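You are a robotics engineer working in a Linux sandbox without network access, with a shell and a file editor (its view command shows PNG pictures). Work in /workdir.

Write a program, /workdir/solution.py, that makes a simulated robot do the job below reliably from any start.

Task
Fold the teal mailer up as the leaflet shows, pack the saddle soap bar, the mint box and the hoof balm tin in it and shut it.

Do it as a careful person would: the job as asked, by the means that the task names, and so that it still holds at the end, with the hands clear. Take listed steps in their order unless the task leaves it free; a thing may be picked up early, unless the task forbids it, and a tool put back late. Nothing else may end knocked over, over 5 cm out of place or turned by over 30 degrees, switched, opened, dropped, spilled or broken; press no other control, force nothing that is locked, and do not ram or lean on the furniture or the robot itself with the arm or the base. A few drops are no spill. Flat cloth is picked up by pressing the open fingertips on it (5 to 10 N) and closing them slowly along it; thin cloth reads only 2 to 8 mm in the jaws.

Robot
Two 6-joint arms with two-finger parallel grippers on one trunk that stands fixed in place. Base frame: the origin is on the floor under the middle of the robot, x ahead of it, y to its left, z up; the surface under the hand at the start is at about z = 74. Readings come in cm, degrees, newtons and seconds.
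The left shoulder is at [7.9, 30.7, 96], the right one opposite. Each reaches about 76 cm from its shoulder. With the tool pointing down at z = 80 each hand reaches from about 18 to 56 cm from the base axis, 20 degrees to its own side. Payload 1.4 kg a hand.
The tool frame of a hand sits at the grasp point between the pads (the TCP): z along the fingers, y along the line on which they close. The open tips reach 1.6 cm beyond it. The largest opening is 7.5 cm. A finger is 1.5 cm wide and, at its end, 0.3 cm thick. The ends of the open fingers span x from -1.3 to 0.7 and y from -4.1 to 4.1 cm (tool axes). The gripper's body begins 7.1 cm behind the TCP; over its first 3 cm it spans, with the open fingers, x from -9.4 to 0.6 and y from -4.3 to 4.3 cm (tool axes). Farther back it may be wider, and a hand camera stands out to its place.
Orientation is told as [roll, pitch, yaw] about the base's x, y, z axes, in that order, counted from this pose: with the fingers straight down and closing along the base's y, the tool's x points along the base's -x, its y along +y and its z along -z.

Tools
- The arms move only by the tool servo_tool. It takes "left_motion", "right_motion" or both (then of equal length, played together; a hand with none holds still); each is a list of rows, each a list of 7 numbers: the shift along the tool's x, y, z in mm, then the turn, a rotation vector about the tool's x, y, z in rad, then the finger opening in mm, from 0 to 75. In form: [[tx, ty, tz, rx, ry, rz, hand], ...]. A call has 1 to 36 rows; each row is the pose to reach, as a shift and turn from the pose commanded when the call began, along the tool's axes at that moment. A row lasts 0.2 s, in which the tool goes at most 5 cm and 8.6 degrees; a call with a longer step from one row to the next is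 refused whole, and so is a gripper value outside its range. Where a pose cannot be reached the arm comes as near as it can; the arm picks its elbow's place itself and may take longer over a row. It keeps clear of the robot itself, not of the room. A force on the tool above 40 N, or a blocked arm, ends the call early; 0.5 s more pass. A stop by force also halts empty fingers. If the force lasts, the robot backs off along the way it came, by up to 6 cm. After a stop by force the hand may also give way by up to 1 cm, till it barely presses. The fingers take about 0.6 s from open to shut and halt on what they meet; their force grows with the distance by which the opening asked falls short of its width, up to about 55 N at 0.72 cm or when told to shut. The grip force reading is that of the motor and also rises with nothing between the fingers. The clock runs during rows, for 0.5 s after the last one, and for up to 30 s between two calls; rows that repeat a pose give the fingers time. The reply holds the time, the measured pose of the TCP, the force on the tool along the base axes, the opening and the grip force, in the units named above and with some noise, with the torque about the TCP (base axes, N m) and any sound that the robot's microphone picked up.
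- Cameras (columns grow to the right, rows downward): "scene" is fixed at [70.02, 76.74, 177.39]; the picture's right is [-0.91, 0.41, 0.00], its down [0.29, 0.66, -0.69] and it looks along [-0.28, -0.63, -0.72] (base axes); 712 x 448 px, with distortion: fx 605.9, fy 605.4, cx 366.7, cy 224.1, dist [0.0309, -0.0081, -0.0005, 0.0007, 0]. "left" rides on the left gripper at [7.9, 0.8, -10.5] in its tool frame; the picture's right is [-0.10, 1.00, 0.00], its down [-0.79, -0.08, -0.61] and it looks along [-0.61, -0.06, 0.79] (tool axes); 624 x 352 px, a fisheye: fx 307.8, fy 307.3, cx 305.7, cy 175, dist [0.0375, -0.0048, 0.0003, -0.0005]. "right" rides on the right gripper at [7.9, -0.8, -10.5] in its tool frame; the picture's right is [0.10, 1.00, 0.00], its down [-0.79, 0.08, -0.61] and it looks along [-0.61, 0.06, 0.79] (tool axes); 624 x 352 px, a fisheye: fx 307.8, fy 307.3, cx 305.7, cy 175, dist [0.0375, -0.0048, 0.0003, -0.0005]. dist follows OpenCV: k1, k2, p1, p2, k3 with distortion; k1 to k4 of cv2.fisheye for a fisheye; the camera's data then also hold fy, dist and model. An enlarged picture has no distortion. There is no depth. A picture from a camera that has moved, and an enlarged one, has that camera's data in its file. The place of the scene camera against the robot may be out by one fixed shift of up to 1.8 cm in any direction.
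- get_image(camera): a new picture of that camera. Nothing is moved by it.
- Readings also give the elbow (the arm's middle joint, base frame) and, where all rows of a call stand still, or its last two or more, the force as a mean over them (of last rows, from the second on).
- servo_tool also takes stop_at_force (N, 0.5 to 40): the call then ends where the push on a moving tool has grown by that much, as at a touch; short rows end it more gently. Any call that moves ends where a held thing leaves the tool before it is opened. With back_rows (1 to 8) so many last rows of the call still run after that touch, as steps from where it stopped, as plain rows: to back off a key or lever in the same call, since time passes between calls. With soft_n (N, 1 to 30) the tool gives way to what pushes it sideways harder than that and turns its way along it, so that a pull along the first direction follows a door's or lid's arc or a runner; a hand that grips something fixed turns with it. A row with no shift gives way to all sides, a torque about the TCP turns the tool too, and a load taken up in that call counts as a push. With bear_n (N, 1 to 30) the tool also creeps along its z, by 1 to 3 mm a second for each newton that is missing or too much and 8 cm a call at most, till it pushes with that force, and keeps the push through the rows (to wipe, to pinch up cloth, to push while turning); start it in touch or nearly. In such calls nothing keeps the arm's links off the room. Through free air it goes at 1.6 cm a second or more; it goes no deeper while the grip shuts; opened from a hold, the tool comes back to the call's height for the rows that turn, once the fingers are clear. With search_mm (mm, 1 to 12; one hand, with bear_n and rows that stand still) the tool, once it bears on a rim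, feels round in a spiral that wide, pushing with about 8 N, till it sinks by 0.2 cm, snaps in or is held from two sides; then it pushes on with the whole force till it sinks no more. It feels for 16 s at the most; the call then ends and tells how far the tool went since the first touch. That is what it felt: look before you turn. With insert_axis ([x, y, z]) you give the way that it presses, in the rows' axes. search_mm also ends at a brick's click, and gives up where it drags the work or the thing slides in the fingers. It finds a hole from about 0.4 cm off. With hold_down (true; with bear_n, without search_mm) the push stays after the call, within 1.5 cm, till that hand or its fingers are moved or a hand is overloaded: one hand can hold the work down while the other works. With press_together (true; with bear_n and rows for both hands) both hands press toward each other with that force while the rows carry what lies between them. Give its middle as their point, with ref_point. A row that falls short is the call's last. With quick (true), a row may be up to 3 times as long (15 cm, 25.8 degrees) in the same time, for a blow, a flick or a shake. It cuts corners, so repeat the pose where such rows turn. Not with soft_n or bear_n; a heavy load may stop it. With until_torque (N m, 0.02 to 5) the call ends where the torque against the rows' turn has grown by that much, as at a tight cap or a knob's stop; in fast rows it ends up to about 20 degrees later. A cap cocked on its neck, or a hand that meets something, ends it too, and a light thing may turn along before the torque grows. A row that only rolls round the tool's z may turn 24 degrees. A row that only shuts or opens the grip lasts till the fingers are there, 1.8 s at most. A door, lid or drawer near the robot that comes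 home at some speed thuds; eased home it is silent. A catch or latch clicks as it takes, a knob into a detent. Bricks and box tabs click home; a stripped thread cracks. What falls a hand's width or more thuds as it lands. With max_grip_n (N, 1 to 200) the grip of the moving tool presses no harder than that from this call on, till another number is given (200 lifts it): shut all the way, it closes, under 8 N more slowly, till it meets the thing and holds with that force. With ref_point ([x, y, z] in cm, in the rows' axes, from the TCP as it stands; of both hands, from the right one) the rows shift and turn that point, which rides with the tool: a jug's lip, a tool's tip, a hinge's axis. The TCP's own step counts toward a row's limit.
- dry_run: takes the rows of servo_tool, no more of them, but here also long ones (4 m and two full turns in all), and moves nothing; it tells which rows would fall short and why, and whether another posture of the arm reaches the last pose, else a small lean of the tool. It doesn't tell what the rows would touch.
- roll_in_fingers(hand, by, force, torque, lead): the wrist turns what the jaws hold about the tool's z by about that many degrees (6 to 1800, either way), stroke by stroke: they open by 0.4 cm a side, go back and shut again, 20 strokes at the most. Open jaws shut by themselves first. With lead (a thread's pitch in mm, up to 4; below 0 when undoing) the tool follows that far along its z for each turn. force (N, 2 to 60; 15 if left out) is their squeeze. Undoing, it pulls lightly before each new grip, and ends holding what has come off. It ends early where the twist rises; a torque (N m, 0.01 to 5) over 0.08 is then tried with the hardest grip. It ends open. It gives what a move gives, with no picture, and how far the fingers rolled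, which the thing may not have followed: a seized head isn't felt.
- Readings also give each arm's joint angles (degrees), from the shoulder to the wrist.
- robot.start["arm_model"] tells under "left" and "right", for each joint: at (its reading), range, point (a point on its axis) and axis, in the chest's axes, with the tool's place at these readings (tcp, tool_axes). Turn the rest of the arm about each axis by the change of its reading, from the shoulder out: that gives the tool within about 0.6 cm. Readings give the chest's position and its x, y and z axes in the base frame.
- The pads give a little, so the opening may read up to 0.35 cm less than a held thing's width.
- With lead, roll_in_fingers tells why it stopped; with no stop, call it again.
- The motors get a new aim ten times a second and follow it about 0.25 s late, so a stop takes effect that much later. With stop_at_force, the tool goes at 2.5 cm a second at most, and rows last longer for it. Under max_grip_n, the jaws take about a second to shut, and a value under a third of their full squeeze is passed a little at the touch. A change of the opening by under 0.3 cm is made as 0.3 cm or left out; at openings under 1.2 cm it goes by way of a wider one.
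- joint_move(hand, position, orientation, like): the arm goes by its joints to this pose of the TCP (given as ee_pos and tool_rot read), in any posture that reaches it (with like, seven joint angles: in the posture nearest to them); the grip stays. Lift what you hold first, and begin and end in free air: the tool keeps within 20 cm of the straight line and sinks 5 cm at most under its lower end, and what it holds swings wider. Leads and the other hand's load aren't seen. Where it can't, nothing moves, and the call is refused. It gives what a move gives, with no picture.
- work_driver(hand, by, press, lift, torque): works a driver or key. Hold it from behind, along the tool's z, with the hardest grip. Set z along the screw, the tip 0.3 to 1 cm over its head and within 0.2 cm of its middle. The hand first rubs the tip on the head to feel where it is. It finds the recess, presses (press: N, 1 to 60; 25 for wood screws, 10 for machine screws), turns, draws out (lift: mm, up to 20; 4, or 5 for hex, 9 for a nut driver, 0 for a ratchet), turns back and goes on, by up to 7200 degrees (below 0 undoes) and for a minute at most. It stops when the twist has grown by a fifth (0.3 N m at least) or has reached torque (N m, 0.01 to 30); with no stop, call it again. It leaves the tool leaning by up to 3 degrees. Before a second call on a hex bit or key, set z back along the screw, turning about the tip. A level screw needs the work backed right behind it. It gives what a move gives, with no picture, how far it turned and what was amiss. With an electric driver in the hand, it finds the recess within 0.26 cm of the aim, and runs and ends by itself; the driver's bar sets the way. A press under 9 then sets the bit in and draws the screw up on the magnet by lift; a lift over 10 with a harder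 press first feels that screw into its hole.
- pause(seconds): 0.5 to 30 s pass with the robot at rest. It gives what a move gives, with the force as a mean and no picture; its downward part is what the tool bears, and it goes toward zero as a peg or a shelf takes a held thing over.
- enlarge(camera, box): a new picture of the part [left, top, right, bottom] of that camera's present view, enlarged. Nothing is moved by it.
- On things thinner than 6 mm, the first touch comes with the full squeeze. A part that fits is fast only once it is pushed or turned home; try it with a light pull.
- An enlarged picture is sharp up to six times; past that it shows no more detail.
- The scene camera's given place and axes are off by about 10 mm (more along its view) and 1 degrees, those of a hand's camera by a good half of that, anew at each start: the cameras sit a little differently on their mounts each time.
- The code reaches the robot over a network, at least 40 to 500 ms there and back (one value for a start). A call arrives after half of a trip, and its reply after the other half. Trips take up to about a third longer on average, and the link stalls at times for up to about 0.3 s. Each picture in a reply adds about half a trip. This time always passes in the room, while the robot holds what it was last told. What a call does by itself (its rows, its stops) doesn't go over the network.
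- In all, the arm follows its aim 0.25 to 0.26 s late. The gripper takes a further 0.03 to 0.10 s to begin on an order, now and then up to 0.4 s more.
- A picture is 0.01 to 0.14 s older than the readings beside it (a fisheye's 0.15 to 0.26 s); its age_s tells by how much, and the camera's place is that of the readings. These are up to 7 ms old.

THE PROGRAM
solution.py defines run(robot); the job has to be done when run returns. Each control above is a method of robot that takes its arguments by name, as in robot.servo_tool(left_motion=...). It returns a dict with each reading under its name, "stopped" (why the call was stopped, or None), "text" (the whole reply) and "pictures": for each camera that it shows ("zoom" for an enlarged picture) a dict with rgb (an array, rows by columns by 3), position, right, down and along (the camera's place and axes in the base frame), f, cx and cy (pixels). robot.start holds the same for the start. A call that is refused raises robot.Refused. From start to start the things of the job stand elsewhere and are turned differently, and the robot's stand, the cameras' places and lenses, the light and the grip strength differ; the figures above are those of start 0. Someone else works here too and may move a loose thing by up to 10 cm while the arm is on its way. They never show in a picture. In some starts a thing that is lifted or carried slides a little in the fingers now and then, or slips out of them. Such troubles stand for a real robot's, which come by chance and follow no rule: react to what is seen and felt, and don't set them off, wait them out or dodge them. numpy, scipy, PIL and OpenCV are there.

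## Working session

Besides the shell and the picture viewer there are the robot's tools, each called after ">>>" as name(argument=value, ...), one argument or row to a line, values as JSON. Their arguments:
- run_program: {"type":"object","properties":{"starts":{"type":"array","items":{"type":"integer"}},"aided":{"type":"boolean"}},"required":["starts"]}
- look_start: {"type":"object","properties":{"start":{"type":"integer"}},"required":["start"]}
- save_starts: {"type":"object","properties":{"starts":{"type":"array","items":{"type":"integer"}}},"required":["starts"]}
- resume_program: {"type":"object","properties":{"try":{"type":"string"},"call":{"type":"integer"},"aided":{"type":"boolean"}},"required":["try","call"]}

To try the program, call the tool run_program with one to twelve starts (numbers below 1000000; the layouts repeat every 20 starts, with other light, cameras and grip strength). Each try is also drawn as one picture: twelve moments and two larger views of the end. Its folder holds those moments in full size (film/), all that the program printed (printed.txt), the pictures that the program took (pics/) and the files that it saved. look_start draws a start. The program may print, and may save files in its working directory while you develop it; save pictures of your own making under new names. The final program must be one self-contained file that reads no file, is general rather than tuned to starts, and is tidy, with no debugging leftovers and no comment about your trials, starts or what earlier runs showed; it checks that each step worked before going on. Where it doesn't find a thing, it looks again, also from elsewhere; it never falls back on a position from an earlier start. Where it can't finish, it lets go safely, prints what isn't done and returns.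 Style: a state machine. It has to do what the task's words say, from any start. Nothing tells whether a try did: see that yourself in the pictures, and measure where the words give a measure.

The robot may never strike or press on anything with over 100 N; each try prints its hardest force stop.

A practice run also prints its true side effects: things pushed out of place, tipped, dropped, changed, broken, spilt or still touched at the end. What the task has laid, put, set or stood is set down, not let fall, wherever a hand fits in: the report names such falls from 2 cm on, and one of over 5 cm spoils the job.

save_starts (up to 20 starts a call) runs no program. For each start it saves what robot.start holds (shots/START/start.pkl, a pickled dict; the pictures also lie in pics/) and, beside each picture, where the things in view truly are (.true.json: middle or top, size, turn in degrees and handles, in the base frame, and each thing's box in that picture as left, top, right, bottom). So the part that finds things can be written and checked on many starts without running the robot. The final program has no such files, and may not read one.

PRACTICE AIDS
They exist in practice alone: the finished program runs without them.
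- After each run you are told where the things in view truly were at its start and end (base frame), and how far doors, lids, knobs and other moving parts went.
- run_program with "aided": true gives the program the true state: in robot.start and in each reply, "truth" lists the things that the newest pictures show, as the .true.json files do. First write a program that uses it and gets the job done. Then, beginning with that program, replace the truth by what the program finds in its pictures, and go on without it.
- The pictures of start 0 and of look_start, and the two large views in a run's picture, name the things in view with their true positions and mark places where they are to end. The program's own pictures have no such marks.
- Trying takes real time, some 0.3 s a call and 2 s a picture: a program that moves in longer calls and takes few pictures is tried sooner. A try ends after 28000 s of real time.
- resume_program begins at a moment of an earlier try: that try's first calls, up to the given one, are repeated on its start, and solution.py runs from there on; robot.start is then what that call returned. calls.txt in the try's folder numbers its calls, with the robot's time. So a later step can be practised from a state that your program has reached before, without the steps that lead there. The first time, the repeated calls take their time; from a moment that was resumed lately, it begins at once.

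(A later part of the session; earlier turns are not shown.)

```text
truly, at the start (base frame, cm): teal mailer middle [33.8, -4.7, 74.1], turned -107.0 degrees; saddle soap bar middle [42.0, 40.4, 74.9], turned -2.0 degrees; teal mailer inside top [34.2, -4.8, 74.3], turned -107.0 degrees; mint box middle [47.9, 28.2, 74.8], turned 167.0 degrees; hoof balm tin middle [42.9, -27.9, 74.9], turned 173.0 degrees; teal mailer left inner wall middle [39.4, 13.9, 74.1], turned to -0.0 degrees (shut 90.0, open 0.0); teal mailer right outer wall middle [30.2, -16.6, 74.1], turned to -0.0 degrees (shut 90.0, open 0.0); teal mailer left wall top middle [38.4, 10.7, 74.1], turned to -0.0 degrees (shut 90.0, open 0.0); teal mailer right front ear middle [22.8, -13.1, 74.1], turned to -0.0 degrees (shut 90.0, open 0.0); teal mailer right back ear middle [38.4, -17.8, 74.1], turned to 0.0 degrees (shut 90.0, open 0.0); teal mailer front wall middle [25.9, -2.3, 74.1], turned to 0.0 degrees (shut 90.0, open 0.0); teal mailer right wall top middle [29.2, -20.0, 74.1], turned to -0.0 degrees (shut 90.0, open 0.0); teal mailer back wall middle [41.8, -7.0, 74.1], turned to -0.0 degrees (shut 90.0, open 0.0); teal mailer left outer wall middle [37.4, 7.3, 74.1], turned to -0.0 degrees (shut 90.0, open 0.0); teal mailer right inner wall middle [28.3, -23.2, 74.1], turned to -0.0 degrees (shut 90.0, open 0.0); teal mailer left front ear middle [29.3, 8.5, 74.1], turned to -0.0 degrees (shut 90.0, open 0.0)
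truly, at the end (base frame, cm): teal mailer middle [40.9, -1.0, 74.1], turned -92.0 degrees; saddle soap bar middle [41.7, 4.0, 75.2], turned -2.0 degrees; teal mailer inside top [41.3, -1.0, 74.3], turned -92.0 degrees; mint box middle [41.9, -0.2, 75.1], turned 177.0 degrees; hoof balm tin middle [40.2, -4.7, 75.2], turned -169.0 degrees; teal mailer left wall top middle [41.3, 8.0, 80.5], turned to 80.4 degrees (shut 90.0, open 0.0); teal mailer right wall top middle [40.5, -10.0, 80.5], turned to 81.4 degrees (shut 90.0, open 0.0); teal mailer left front ear middle [38.4, 8.1, 77.2], turned to 89.5 degrees (shut 90.0, open 0.0); teal mailer left lid wing middle [41.4, 7.1, 77.9], turned to 90.8 degrees (shut 90.0, open 0.0); teal mailer left outer wall middle [41.3, 8.3, 77.3], turned to 89.6 degrees (shut 90.0, open 0.0); teal mailer left inner wall middle [41.3, 7.6, 77.5], turned to 98.8 degrees (shut 90.0, open 0.0); teal mailer right lid wing middle [40.7, -9.2, 77.9], turned to 89.1 degrees (shut 90.0, open 0.0); teal mailer right outer wall middle [40.5, -10.3, 77.3], turned to 89.6 degrees (shut 90.0, open 0.0); teal mailer right inner wall middle [40.5, -9.6, 77.5], turned to 97.9 degrees (shut 90.0, open 0.0); teal mailer lid middle [40.9, -1.0, 80.2], turned to 91.4 degrees (shut 90.0, open 0.0); teal mailer front wall middle [35.7, -0.8, 77.3], turned to 89.2 degrees (shut 90.0, open 0.0)
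truly, parts that move: teal mailer left inner wall turns from 90 (shut) to 0 (open) degrees: -0 at the start, -0 to 107.1 on the way, 98.8 at the end; teal mailer right outer wall turns from 90 (shut) to 0 (open) degrees: -0 at the start, -0 to 90.5 on the way, 89.6 at the end; teal mailer left wall top turns from 90 (shut) to 0 (open) degrees: -0 at the start, -0.1 to 99.3 on the way, 80.4 at the end; teal mailer right front ear turns from 90 (shut) to 0 (open) degrees: -0 at the start, -41.7 to 170.6 on the way, 89.5 at the end; teal mailer right back ear turns from 90 (shut) to 0 (open) degrees: 0 at the start, -69.2 to 152.8 on the way, 89.5 at the end; teal mailer front wall turns from 90 (shut) to 0 (open) degrees: 0 at the start, 0 to 150.4 on the way, 89.2 at the end; teal mailer right wall top turns from 90 (shut) to 0 (open) degrees: -0 at the start, -0 to 99.4 on the way, 81.4 at the end; teal mailer back wall turns from 90 (shut) to 0 (open) degrees: -0 at the start, -0.1 to 158.4 on the way, 91.2 at the end

start 59: the program ran to its end; ended at 1073 s after 423 calls; force stops 0; side effects: none; picture: runs/122_start59/film.png
truly, at the start (base frame, cm): teal mailer middle [31.1, -5.0, 74.1], turned -55.0 degrees; saddle soap bar middle [44.6, 19.3, 74.9], turned 72.0 degrees; teal mailer inside top [31.5, -4.8, 74.3], turned -55.0 degrees; mint box middle [59.2, 32.8, 74.8], turned 110.0 degrees; hoof balm tin middle [45.3, -36.8, 74.9], turned 26.0 degrees; teal mailer right front ear middle [31.0, -18.9, 74.1], turned to -0.0 degrees (shut 90.0, open 0.0); teal mailer front wall middle [24.4, -9.8, 74.1], turned to 0.0 degrees (shut 90.0, open 0.0); teal mailer right outer wall middle [38.4, -15.2, 74.1], turned to -0.0 degrees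 (shut 90.0, open 0.0); teal mailer right wall top middle [40.4, -18.0, 74.1], turned to -0.0 degrees (shut 90.0, open 0.0); teal mailer right back ear middle [44.3, -9.5, 74.1], turned to 0.0 degrees (shut 90.0, open 0.0); teal mailer back wall middle [37.9, -0.2, 74.1], turned to -0.0 degrees (shut 90.0, open 0.0); teal mailer right inner wall middle [42.4, -20.8, 74.1], turned to -0.0 degrees (shut 90.0, open 0.0); teal mailer left front ear middle [18.0, -0.6, 74.1], turned to -0.0 degrees (shut 90.0, open 0.0); teal mailer left outer wall middle [23.9, 5.2, 74.1], turned to -0.0 degrees (shut 90.0, open 0.0); teal mailer left back ear middle [31.3, 8.9, 74.1], turned to 0.0 degrees (shut 90.0, open 0.0); teal mailer right lid wing middle [50.6, -4.1, 74.1], turned to 0.0 degrees (shut 90.0, open 0.0)
truly, at the end (base frame, cm): teal mailer middle [38.9, -1.1, 74.1], turned -92.0 degrees; saddle soap bar middle [40.1, 3.6, 75.2], turned -5.0 degrees; teal mailer inside top [39.3, -1.2, 74.3], turned -92.0 degrees; mint box middle [39.6, -0.6, 75.1], turned 175.0 degrees; hoof balm tin middle [38.2, -5.3, 75.2], turned 120.0 degrees; teal mailer right wall top middle [38.5, -10.1, 80.5], turned to 80.6 degrees (shut 90.0, open 0.0); teal mailer left wall top middle [39.3, 7.9, 80.5], turned to 79.7 degrees (shut 90.0, open 0.0); teal mailer right lid wing middle [38.7, -9.2, 77.9], turned to 93.5 degrees (shut 90.0, open 0.0); teal mailer right outer wall middle [38.5, -10.5, 77.3], turned to 89.6 degrees (shut 90.0, open 0.0); teal mailer right inner wall middle [38.5, -9.8, 77.5], turned to 98.6 degrees (shut 90.0, open 0.0); teal mailer left lid wing middle [39.4, 7.1, 77.9], turned to 89.1 degrees (shut 90.0, open 0.0); teal mailer left outer wall middle [39.3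, 8.2, 77.3], turned to 89.6 degrees (shut 90.0, open 0.0); teal mailer left inner wall middle [39.2, 7.5, 77.5], turned to 99.5 degrees (shut 90.0, open 0.0); teal mailer lid middle [38.9, -1.1, 80.2], turned to 91.4 degrees (shut 90.0, open 0.0); teal mailer front wall middle [33.7, -0.9, 77.3], turned to 89.2 degrees (shut 90.0, open 0.0); teal mailer tuck flap middle [34.0, -0.9, 77.2], turned to 88.2 degrees (shut 90.0, open 0.0)
truly, parts that move: teal mailer right front ear turns from 90 (shut) to 0 (open) degrees: -0 at the start, -25 to 172 on the way, 89.5 at the end; teal mailer front wall turns from 90 (shut) to 0 (open) degrees: 0 at the start, 0 to 145.5 on the way, 89.2 at the end; teal mailer right outer wall turns from 90 (shut) to 0 (open) degrees: -0 at the start, -0 to 90.7 on the way, 89.6 at the end; teal mailer right wall top turns from 90 (shut) to 0 (open) degrees: -0 at the start, -0 to 98.8 on the way, 80.6 at the end; teal mailer right back ear turns from 90 (shut) to 0 (open) degrees: 0 at the start, -59.1 to 157.4 on the way, 89.5 at the end; teal mailer back wall turns from 90 (shut) to 0 (open) degrees: -0 at the start, -0.2 to 155.4 on the way, 91.2 at the end; teal mailer right inner wall turns from 90 (shut) to 0 (open) degrees: -0 at the start, -0 to 106.6 on the way, 98.6 at the end; teal mailer left front ear turns from 90 (shut) to 0 (open) degrees: -0 at the start, -25 to 172 on the way, 89.5 at the end

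start 60: the program ran to its end; ended at 1048 s after 348 calls; force stops 0; side effects: none; picture: runs/122_start60/film.png
truly, at the start (base frame, cm): teal mailer middle [23.3, -9.7, 74.1], turned -127.0 degrees; saddle soap bar middle [62.7, 8.7, 74.9], turned -147.0 degrees; teal mailer inside top [23.6, -10.0, 74.3], turned -127.0 degrees; mint box middle [42.1, 12.4, 74.8], turned 122.0 degrees; hoof balm tin middle [26.0, -44.4, 74.9], turned 56.0 degrees; teal mailer tuck flap middle [42.6, -24.4, 74.1], turned to -0.0 degrees (shut 90.0, open 0.0); teal mailer right lid wing middle [30.1, -28.0, 74.1], turned to 0.0 degrees (shut 90.0, open 0.0); teal mailer lid middle [36.4, -19.7, 74.1], turned to -0.0 degrees (shut 90.0, open 0.0); mailer leaflet middle [58.2, -38.3, 87.3], turned -137.0 degrees; teal mailer right back ear middle [23.0, -23.6, 74.1], turned to 0.0 degrees (shut 90.0, open 0.0); teal mailer back wall middle [29.9, -14.7, 74.1], turned to -0.0 degrees (shut 90.0, open 0.0); teal mailer left lid wing middle [42.8, -11.3, 74.1], turned to 0.0 degrees (shut 90.0, open 0.0); teal mailer left back ear middle [36.6, -5.7, 74.1], turned to 0.0 degrees (shut 90.0, open 0.0); teal mailer right outer wall middle [15.8, -19.7, 74.1], turned to -0.0 degrees (shut 90.0, open 0.0); teal mailer right wall top middle [13.7, -22.5, 74.1], turned to -0.0 degrees (shut 90.0, open 0.0); teal mailer right inner wall middle [11.6, -25.2, 74.1], turned to -0.0 degrees (shut 90.0, open 0.0)
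truly, at the end (base frame, cm): teal mailer middle [36.8, 5.7, 74.1], turned -87.0 degrees; saddle soap bar middle [56.5, 30.0, 74.9], turned 180.0 degrees; teal mailer inside top [37.2, 5.7, 74.3], turned -87.0 degrees; mint box middle [56.4, 35.9, 74.8], turned -172.0 degrees; hoof balm tin middle [26.0, -44.4, 74.9], turned 56.0 degrees; teal mailer left inner wall middle [36.3, 17.3, 80.6], turned to 62.9 degrees (shut 90.0, open 0.0); teal mailer left wall top middle [36.1, 19.8, 78.6], turned to 43.1 degrees (shut 90.0, open 0.0); teal mailer left front ear middle [33.5, 14.5, 77.2], turned to 89.6 degrees (shut 90.0, open 0.0); teal mailer right front ear middle [34.4, -3.3, 77.2], turned to 92.6 degrees (shut 90.0, open 0.0); teal mailer left lid wing middle [45.9, 16.6, 83.9], turned to 10.1 degrees (shut 90.0, open 0.0); teal mailer left outer wall middle [36.3, 17.4, 76.2], turned to 40.9 degrees (shut 90.0, open 0.0); teal mailer right lid wing middle [47.3, -4.3, 83.6], turned to -0.3 degrees (shut 90.0, open 0.0); teal mailer left back ear middle [39.8, 15.1, 77.5], turned to 83.2 degrees (shut 90.0, open 0.0); teal mailer right back ear middle [40.7, -2.8, 77.5], turned to 97.5 degrees (shut 90.0, open 0.0); teal mailer right wall top middle [37.7, -10.3, 74.2], turned to 0.0 degrees (shut 90.0, open 0.0); teal mailer right outer wall middle [37.5, -6.8, 74.2], turned to 0.1 degrees (shut 90.0, open 0.0)
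truly, parts that move: teal mailer tuck flap turns from 90 (shut) to 0 (open) degrees: -0 at the start, -0 to -0 on the way, 0 at the end; teal mailer right lid wing turns from 90 (shut) to 0 (open) degrees: 0 at the start, -0.4 to 2.4 on the way, -0.3 at the end; teal mailer lid turns from 90 (shut) to 0 (open) degrees: -0 at the start, -77 to 3.8 on the way, -41.1 at the end; teal mailer right back ear turns from 90 (shut) to 0 (open) degrees: 0 at the start, -45.5 to 168.7 on the way, 97.5 at the end; teal mailer back wall turns from 90 (shut) to 0 (open) degrees: -0 at the start, -0.2 to 151.5 on the way, 81.4 at the end; teal mailer left lid wing turns from 90 (shut) to 0 (open) degrees: 0 at the start, 0 to 30.9 on the way, 10.1 at the end; teal mailer left back ear turns from 90 (shut) to 0 (open) degrees: 0 at the start, -45.5 to 141.3 on the way, 83.2 at the end; teal mailer right outer wall turns from 90 (shut) to 0 (open) degrees: -0 at the start, -0 to 4.7 on the way, 0.1 at the end

start 61: the program ran to its end; ended at 1064 s after 375 calls; force stops 0; side effects: none; picture: runs/122_start61/film.png
truly, at the start (base frame, cm): teal mailer middle [22.1, -4.3, 74.1], turned -105.0 degrees; saddle soap bar middle [38.5, 22.3, 74.9], turned -6.0 degrees; teal mailer inside top [22.5, -4.4, 74.3], turned -105.0 degrees; mint box middle [20.4, 25.9, 74.8], turned -141.0 degrees; hoof balm tin middle [37.0, -32.6, 74.9], turned 38.0 degrees; teal mailer left inner wall middle [27.1, 14.4, 74.1], turned to -0.0 degrees (shut 90.0, open 0.0); teal mailer left wall top middle [26.2, 11.1, 74.1], turned to -0.0 degrees (shut 90.0, open 0.0); teal mailer left back ear middle [32.9, 4.5, 74.1], turned to 0.0 degrees (shut 90.0, open 0.0);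 teal mailer left outer wall middle [25.3, 7.8, 74.1], turned to -0.0 degrees (shut 90.0, open 0.0); teal mailer left lid wing middle [40.7, 1.6, 74.1], turned to 0.0 degrees (shut 90.0, open 0.0); teal mailer right back ear middle [27.2, -17.3, 74.1], turned to 0.0 degrees (shut 90.0, open 0.0); teal mailer right lid wing middle [35.4, -18.7, 74.1], turned to 0.0 degrees (shut 90.0, open 0.0); teal mailer back wall middle [30.2, -6.5, 74.1], turned to -0.0 degrees (shut 90.0, open 0.0); teal mailer lid middle [38.0, -8.5, 74.1], turned to -0.0 degrees (shut 90.0, open 0.0); teal mailer right outer wall middle [19.0, -16.4, 74.1], turned to -0.0 degrees (shut 90.0, open 0.0); teal mailer right wall top middle [18.1, -19.8, 74.1], turned to -0.0 degrees (shut 90.0, open 0.0)
truly, at the end (base frame, cm): teal mailer middle [39.2, -0.3, 74.1], turned -89.0 degrees; saddle soap bar middle [45.7, 35.9, 74.9], turned 6.0 degrees; teal mailer inside top [39.6, -0.3, 74.3], turned -89.0 degrees; mint box middle [20.4, 25.9, 74.8], turned -141.0 degrees; hoof balm tin middle [39.1, -34.9, 74.9], turned 30.0 degrees; teal mailer right inner wall middle [39.4, -11.2, 80.6], turned to 71.1 degrees (shut 90.0, open 0.0); teal mailer right wall top middle [39.4, -14.0, 79.0], turned to 39.8 degrees (shut 90.0, open 0.0); teal mailer left front ear middle [36.2, 8.5, 77.2], turned to 95.6 degrees (shut 90.0, open 0.0); teal mailer right front ear middle [36.4, -8.9, 77.2], turned to 100.0 degrees (shut 90.0, open 0.0); teal mailer left lid wing middle [48.7, 10.4, 83.6], turned to 0.9 degrees (shut 90.0, open 0.0); teal mailer right outer wall middle [39.4, -11.8, 76.4], turned to 46.1 degrees (shut 90.0, open 0.0); teal mailer right lid wing middle [48.8, -10.6, 83.8], turned to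 8.8 degrees (shut 90.0, open 0.0); teal mailer left back ear middle [42.3, 8.5, 77.4], turned to 96.6 degrees (shut 90.0, open 0.0); teal mailer right back ear middle [42.5, -9.3, 77.4], turned to 86.5 degrees (shut 90.0, open 0.0); teal mailer left wall top middle [39.0, 15.7, 74.2], turned to 0.0 degrees (shut 90.0, open 0.0); teal mailer left outer wall middle [39.1, 12.2, 74.2], turned to 0.0 degrees (shut 90.0, open 0.0)
truly, parts that move: teal mailer left inner wall turns from 90 (shut) to 0 (open) degrees: -0 at the start, -0 to 0.2 on the way, 0 at the end; teal mailer left wall top turns from 90 (shut) to 0 (open) degrees: -0 at the start, -0 to 0.4 on the way, 0 at the end; teal mailer left back ear turns from 90 (shut) to 0 (open) degrees: 0 at the start, -68.9 to 168 on the way, 96.6 at the end; teal mailer left outer wall turns from 90 (shut) to 0 (open) degrees: -0 at the start, -0 to 4.6 on the way, 0 at the end; teal mailer left lid wing turns from 90 (shut) to 0 (open) degrees: 0 at the start, 0 to 2.5 on the way, 0.9 at the end; teal mailer right back ear turns from 90 (shut) to 0 (open) degrees: 0 at the start, -68.9 to 150.1 on the way, 86.5 at the end; teal mailer right lid wing turns from 90 (shut) to 0 (open) degrees: 0 at the start, 0 to 30.8 on the way, 8.8 at the end; teal mailer back wall turns from 90 (shut) to 0 (open) degrees: -0 at the start, -0.2 to 158.3 on the way, 84.5 at the end

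start 62: the program ran to its end; ended at 1241 s after 492 calls; force stops 0; side effects: none; picture: runs/122_start62/film.png
truly, at the start (base frame, cm): teal mailer middle [34.2, 9.2, 74.1], turned -88.0 degrees; saddle soap bar middle [41.1, 51.0, 74.9], turned 147.0 degrees; teal mailer inside top [34.6, 9.2, 74.3], turned -88.0 degrees; mint box middle [48.9, 35.1, 74.8], turned 125.0 degrees; hoof balm tin middle [42.7, -18.8, 74.9], turned -44.0 degrees; teal mailer right front ear middle [26.5, -2.4, 74.1], turned to -0.0 degrees (shut 90.0, open 0.0); teal mailer right outer wall middle [34.7, -3.3, 74.1], turned to -0.0 degrees (shut 90.0, open 0.0); teal mailer right wall top middle [34.8, -6.8, 74.1], turned to -0.0 degrees (shut 90.0, open 0.0); teal mailer front wall middle [26.0, 8.8, 74.1], turned to 0.0 degrees (shut 90.0, open 0.0); teal mailer right inner wall middle [35.0, -10.2, 74.1], turned to -0.0 degrees (shut 90.0, open 0.0); teal mailer left wall top middle [33.6, 25.1, 74.1], turned to -0.0 degrees (shut 90.0, open 0.0); teal mailer left inner wall middle [33.5, 28.5, 74.1], turned to -0.0 degrees (shut 90.0, open 0.0); teal mailer left outer wall middle [33.8, 21.6, 74.1], turned to -0.0 degrees (shut 90.0, open 0.0); teal mailer left front ear middle [25.7, 20.1, 74.1], turned to -0.0 degrees (shut 90.0, open 0.0); teal mailer right back ear middle [42.8, -1.8, 74.1], turned to 0.0 degrees (shut 90.0, open 0.0); teal mailer left back ear middle [42.0, 20.7, 74.1], turned to 0.0 degrees (shut 90.0, open 0.0)
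truly, at the end (base frame, cm): teal mailer middle [39.5, -0.8, 74.1], turned -91.0 degrees; teal mailer inside top [39.9, -0.8, 74.3], turned -91.0 degrees; mint box middle [40.3, -0.1, 75.1], turned 178.0 degrees; hoof balm tin middle [39.1, -4.6, 75.2], turned 56.0 degrees; teal mailer right wall top middle [39.4, -9.8, 80.5], turned to 82.5 degrees (shut 90.0, open 0.0); teal mailer left wall top middle [39.6, 8.2, 80.5], turned to 80.4 degrees (shut 90.0, open 0.0); teal mailer right lid wing middle [39.5, -9.0, 77.9], turned to 89.1 degrees (shut 90.0, open 0.0); teal mailer right outer wall middle [39.4, -10.1, 77.3], turned to 89.6 degrees (shut 90.0, open 0.0); teal mailer left lid wing middle [39.7, 7.4, 77.9], turned to 91.2 degrees (shut 90.0, open 0.0); teal mailer right inner wall middle [39.4, -9.4, 77.5], turned to 96.8 degrees (shut 90.0, open 0.0); teal mailer left outer wall middle [39.6, 8.6, 77.3], turned to 89.6 degrees (shut 90.0, open 0.0); teal mailer left inner wall middle [39.5, 7.9, 77.5], turned to 98.8 degrees (shut 90.0, open 0.0); teal mailer lid middle [39.5, -0.8, 80.2], turned to 91.4 degrees (shut 90.0, open 0.0); teal mailer front wall middle [34.3, -0.7, 77.3], turned to 89.2 degrees (shut 90.0, open 0.0); teal mailer tuck flap middle [34.6, -0.7, 77.2], turned to 88.2 degrees (shut 90.0, open 0.0); teal mailer back wall middle [44.5, -0.8, 77.3], turned to 91.2 degrees (shut 90.0, open 0.0)
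truly, parts that move: teal mailer right front ear turns from 90 (shut) to 0 (open) degrees: -0 at the start, -42.5 to 165.7 on the way, 89.5 at the end; teal mailer right outer wall turns from 90 (shut) to 0 (open) degrees: -0 at the start, -0 to 90.6 on the way, 89.6 at the end; teal mailer right wall top turns from 90 (shut) to 0 (open) degrees: -0 at the start, -0 to 99.3 on the way, 82.5 at the end; teal mailer front wall turns from 90 (shut) to 0 (open) degrees: 0 at the start, 0 to 150.6 on the way, 89.2 at the end; teal mailer right inner wall turns from 90 (shut) to 0 (open) degrees: -0 at the start, -0 to 102.5 on the way, 96.8 at the end; teal mailer left wall top turns from 90 (shut) to 0 (open) degrees: -0 at the start, -10.4 to 99.9 on the way, 80.4 at the end; teal mailer left inner wall turns from 90 (shut) to 0 (open) degrees: -0 at the start, -16.9 to 104.9 on the way, 98.8 at the end; teal mailer left outer wall turns from 90 (shut) to 0 (open) degrees: -0 at the start, -0 to 90.5 on the way, 89.6 at the end

start 63: the program ran to its end; ended at 2146 s after 455 calls; force stops 0; side effects: none; picture: runs/122_start63/film.png
truly, at the start (base frame, cm): teal mailer middle [25.2, 0.0, 74.1], turned -106.0 degrees; saddle soap bar middle [54.7, 31.5, 74.9], turned -75.0 degrees; teal mailer inside top [25.6, -0.2, 74.3], turned -106.0 degrees; mint box middle [48.2, 19.9, 74.8], turned 176.0 degrees; hoof balm tin middle [27.1, -41.9, 74.9], turned -137.0 degrees; teal mailer right lid wing middle [38.0, -14.7, 74.1], turned to 0.0 degrees (shut 90.0, open 0.0); teal mailer right back ear middle [29.9, -13.1, 74.1], turned to 0.0 degrees (shut 90.0, open 0.0); teal mailer lid middle [41.0, -4.6, 74.1], turned to -0.0 degrees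 (shut 90.0, open 0.0); teal mailer right outer wall middle [21.7, -12.0, 74.1], turned to -0.0 degrees (shut 90.0, open 0.0); teal mailer right wall top middle [20.7, -15.4, 74.1], turned to -0.0 degrees (shut 90.0, open 0.0); teal mailer back wall middle [33.2, -2.4, 74.1], turned to -0.0 degrees (shut 90.0, open 0.0); teal mailer right inner wall middle [19.8, -18.7, 74.1], turned to -0.0 degrees (shut 90.0, open 0.0); teal mailer tuck flap middle [48.4, -6.8, 74.1], turned to -0.0 degrees (shut 90.0, open 0.0); teal mailer right front ear middle [14.2, -8.6, 74.1], turned to -0.0 degrees (shut 90.0, open 0.0); teal mailer left lid wing middle [43.9, 5.5, 74.1], turned to 0.0 degrees (shut 90.0, open 0.0); teal mailer left back ear middle [36.2, 8.5, 74.1], turned to 0.0 degrees (shut 90.0, open 0.0)
truly, at the end (base frame, cm): teal mailer middle [30.0, -2.9, 77.9], turned -89.0 degrees; saddle soap bar middle [54.7, 31.5, 74.9], turned -75.0 degrees; mint box middle [50.9, 20.0, 74.8], turned 166.0 degrees; hoof balm tin middle [27.1, -41.9, 74.9], turned -137.0 degrees; teal mailer right wall top middle [34.0, -16.3, 81.3], turned to 42.3 degrees (shut 90.0, open 0.0); teal mailer right inner wall middle [34.9, -13.4, 82.2], turned to 70.9 degrees (shut 90.0, open 0.0); teal mailer left front ear middle [30.1, 5.7, 82.5], turned to 98.7 degrees (shut 90.0, open 0.0); teal mailer right front ear middle [30.4, -11.9, 82.4], turned to 89.6 degrees (shut 90.0, open 0.0); teal mailer right outer wall middle [32.0, -14.3, 79.5], turned to 48.6 degrees (shut 90.0, open 0.0); teal mailer left wall top middle [29.9, 13.1, 78.1], turned to 0.7 degrees (shut 90.0, open 0.0); teal mailer left inner wall middle [29.9, 16.5, 78.2], turned to 0.5 degrees (shut 90.0, open 0.0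); teal mailer left outer wall middle [29.9, 9.6, 78.0], turned to 1.1 degrees (shut 90.0, open 0.0); teal mailer left back ear middle [34.8, 5.9, 77.7], turned to 95.9 degrees (shut 90.0, open 0.0); teal mailer right back ear middle [35.1, -12.1, 77.6], turned to 82.8 degrees (shut 90.0, open 0.0); teal mailer front wall middle [28.6, -2.9, 84.0], turned to 84.0 degrees (shut 90.0, open 0.0); teal mailer left lid wing middle [43.6, 7.8, 76.5], turned to 0.9 degrees (shut 90.0, open 0.0)
truly, parts that move: teal mailer right lid wing turns from 90 (shut) to 0 (open) degrees: 0 at the start, -0.1 to 28.7 on the way, 7.4 at the end; teal mailer right back ear turns from 90 (shut) to 0 (open) degrees: 0 at the start, -58.4 to 136 on the way, 82.8 at the end; teal mailer lid turns from 90 (shut) to 0 (open) degrees: -0 at the start, -82.6 to 3 on the way, -44.1 at the end; teal mailer right outer wall turns from 90 (shut) to 0 (open) degrees: -0 at the start, -0.1 to 90.6 on the way, 48.6 at the end; teal mailer right wall top turns from 90 (shut) to 0 (open) degrees: -0 at the start, -0 to 74.1 on the way, 42.3 at the end; teal mailer back wall turns from 90 (shut) to 0 (open) degrees: -0 at the start, -0.2 to 155.1 on the way, 81.7 at the end; teal mailer right inner wall turns from 90 (shut) to 0 (open) degrees: -0 at the start, -0 to 119.2 on the way, 70.9 at the end; teal mailer tuck flap turns from 90 (shut) to 0 (open) degrees: -0 at the start, -0 to -0 on the way, 0 at the end
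```

```bash
cd /workdir; ls; wc -l src/*
```

```text
dev
pics
runs
shots
solution.py
src
src_078
start0
view
   178 src/a_base.py
   504 src/b_model.py
   161 src/c_rig.py
   510 src/d_moves.py
   204 src/e_items.py
   544 src/f_job.py
  2101 total
```

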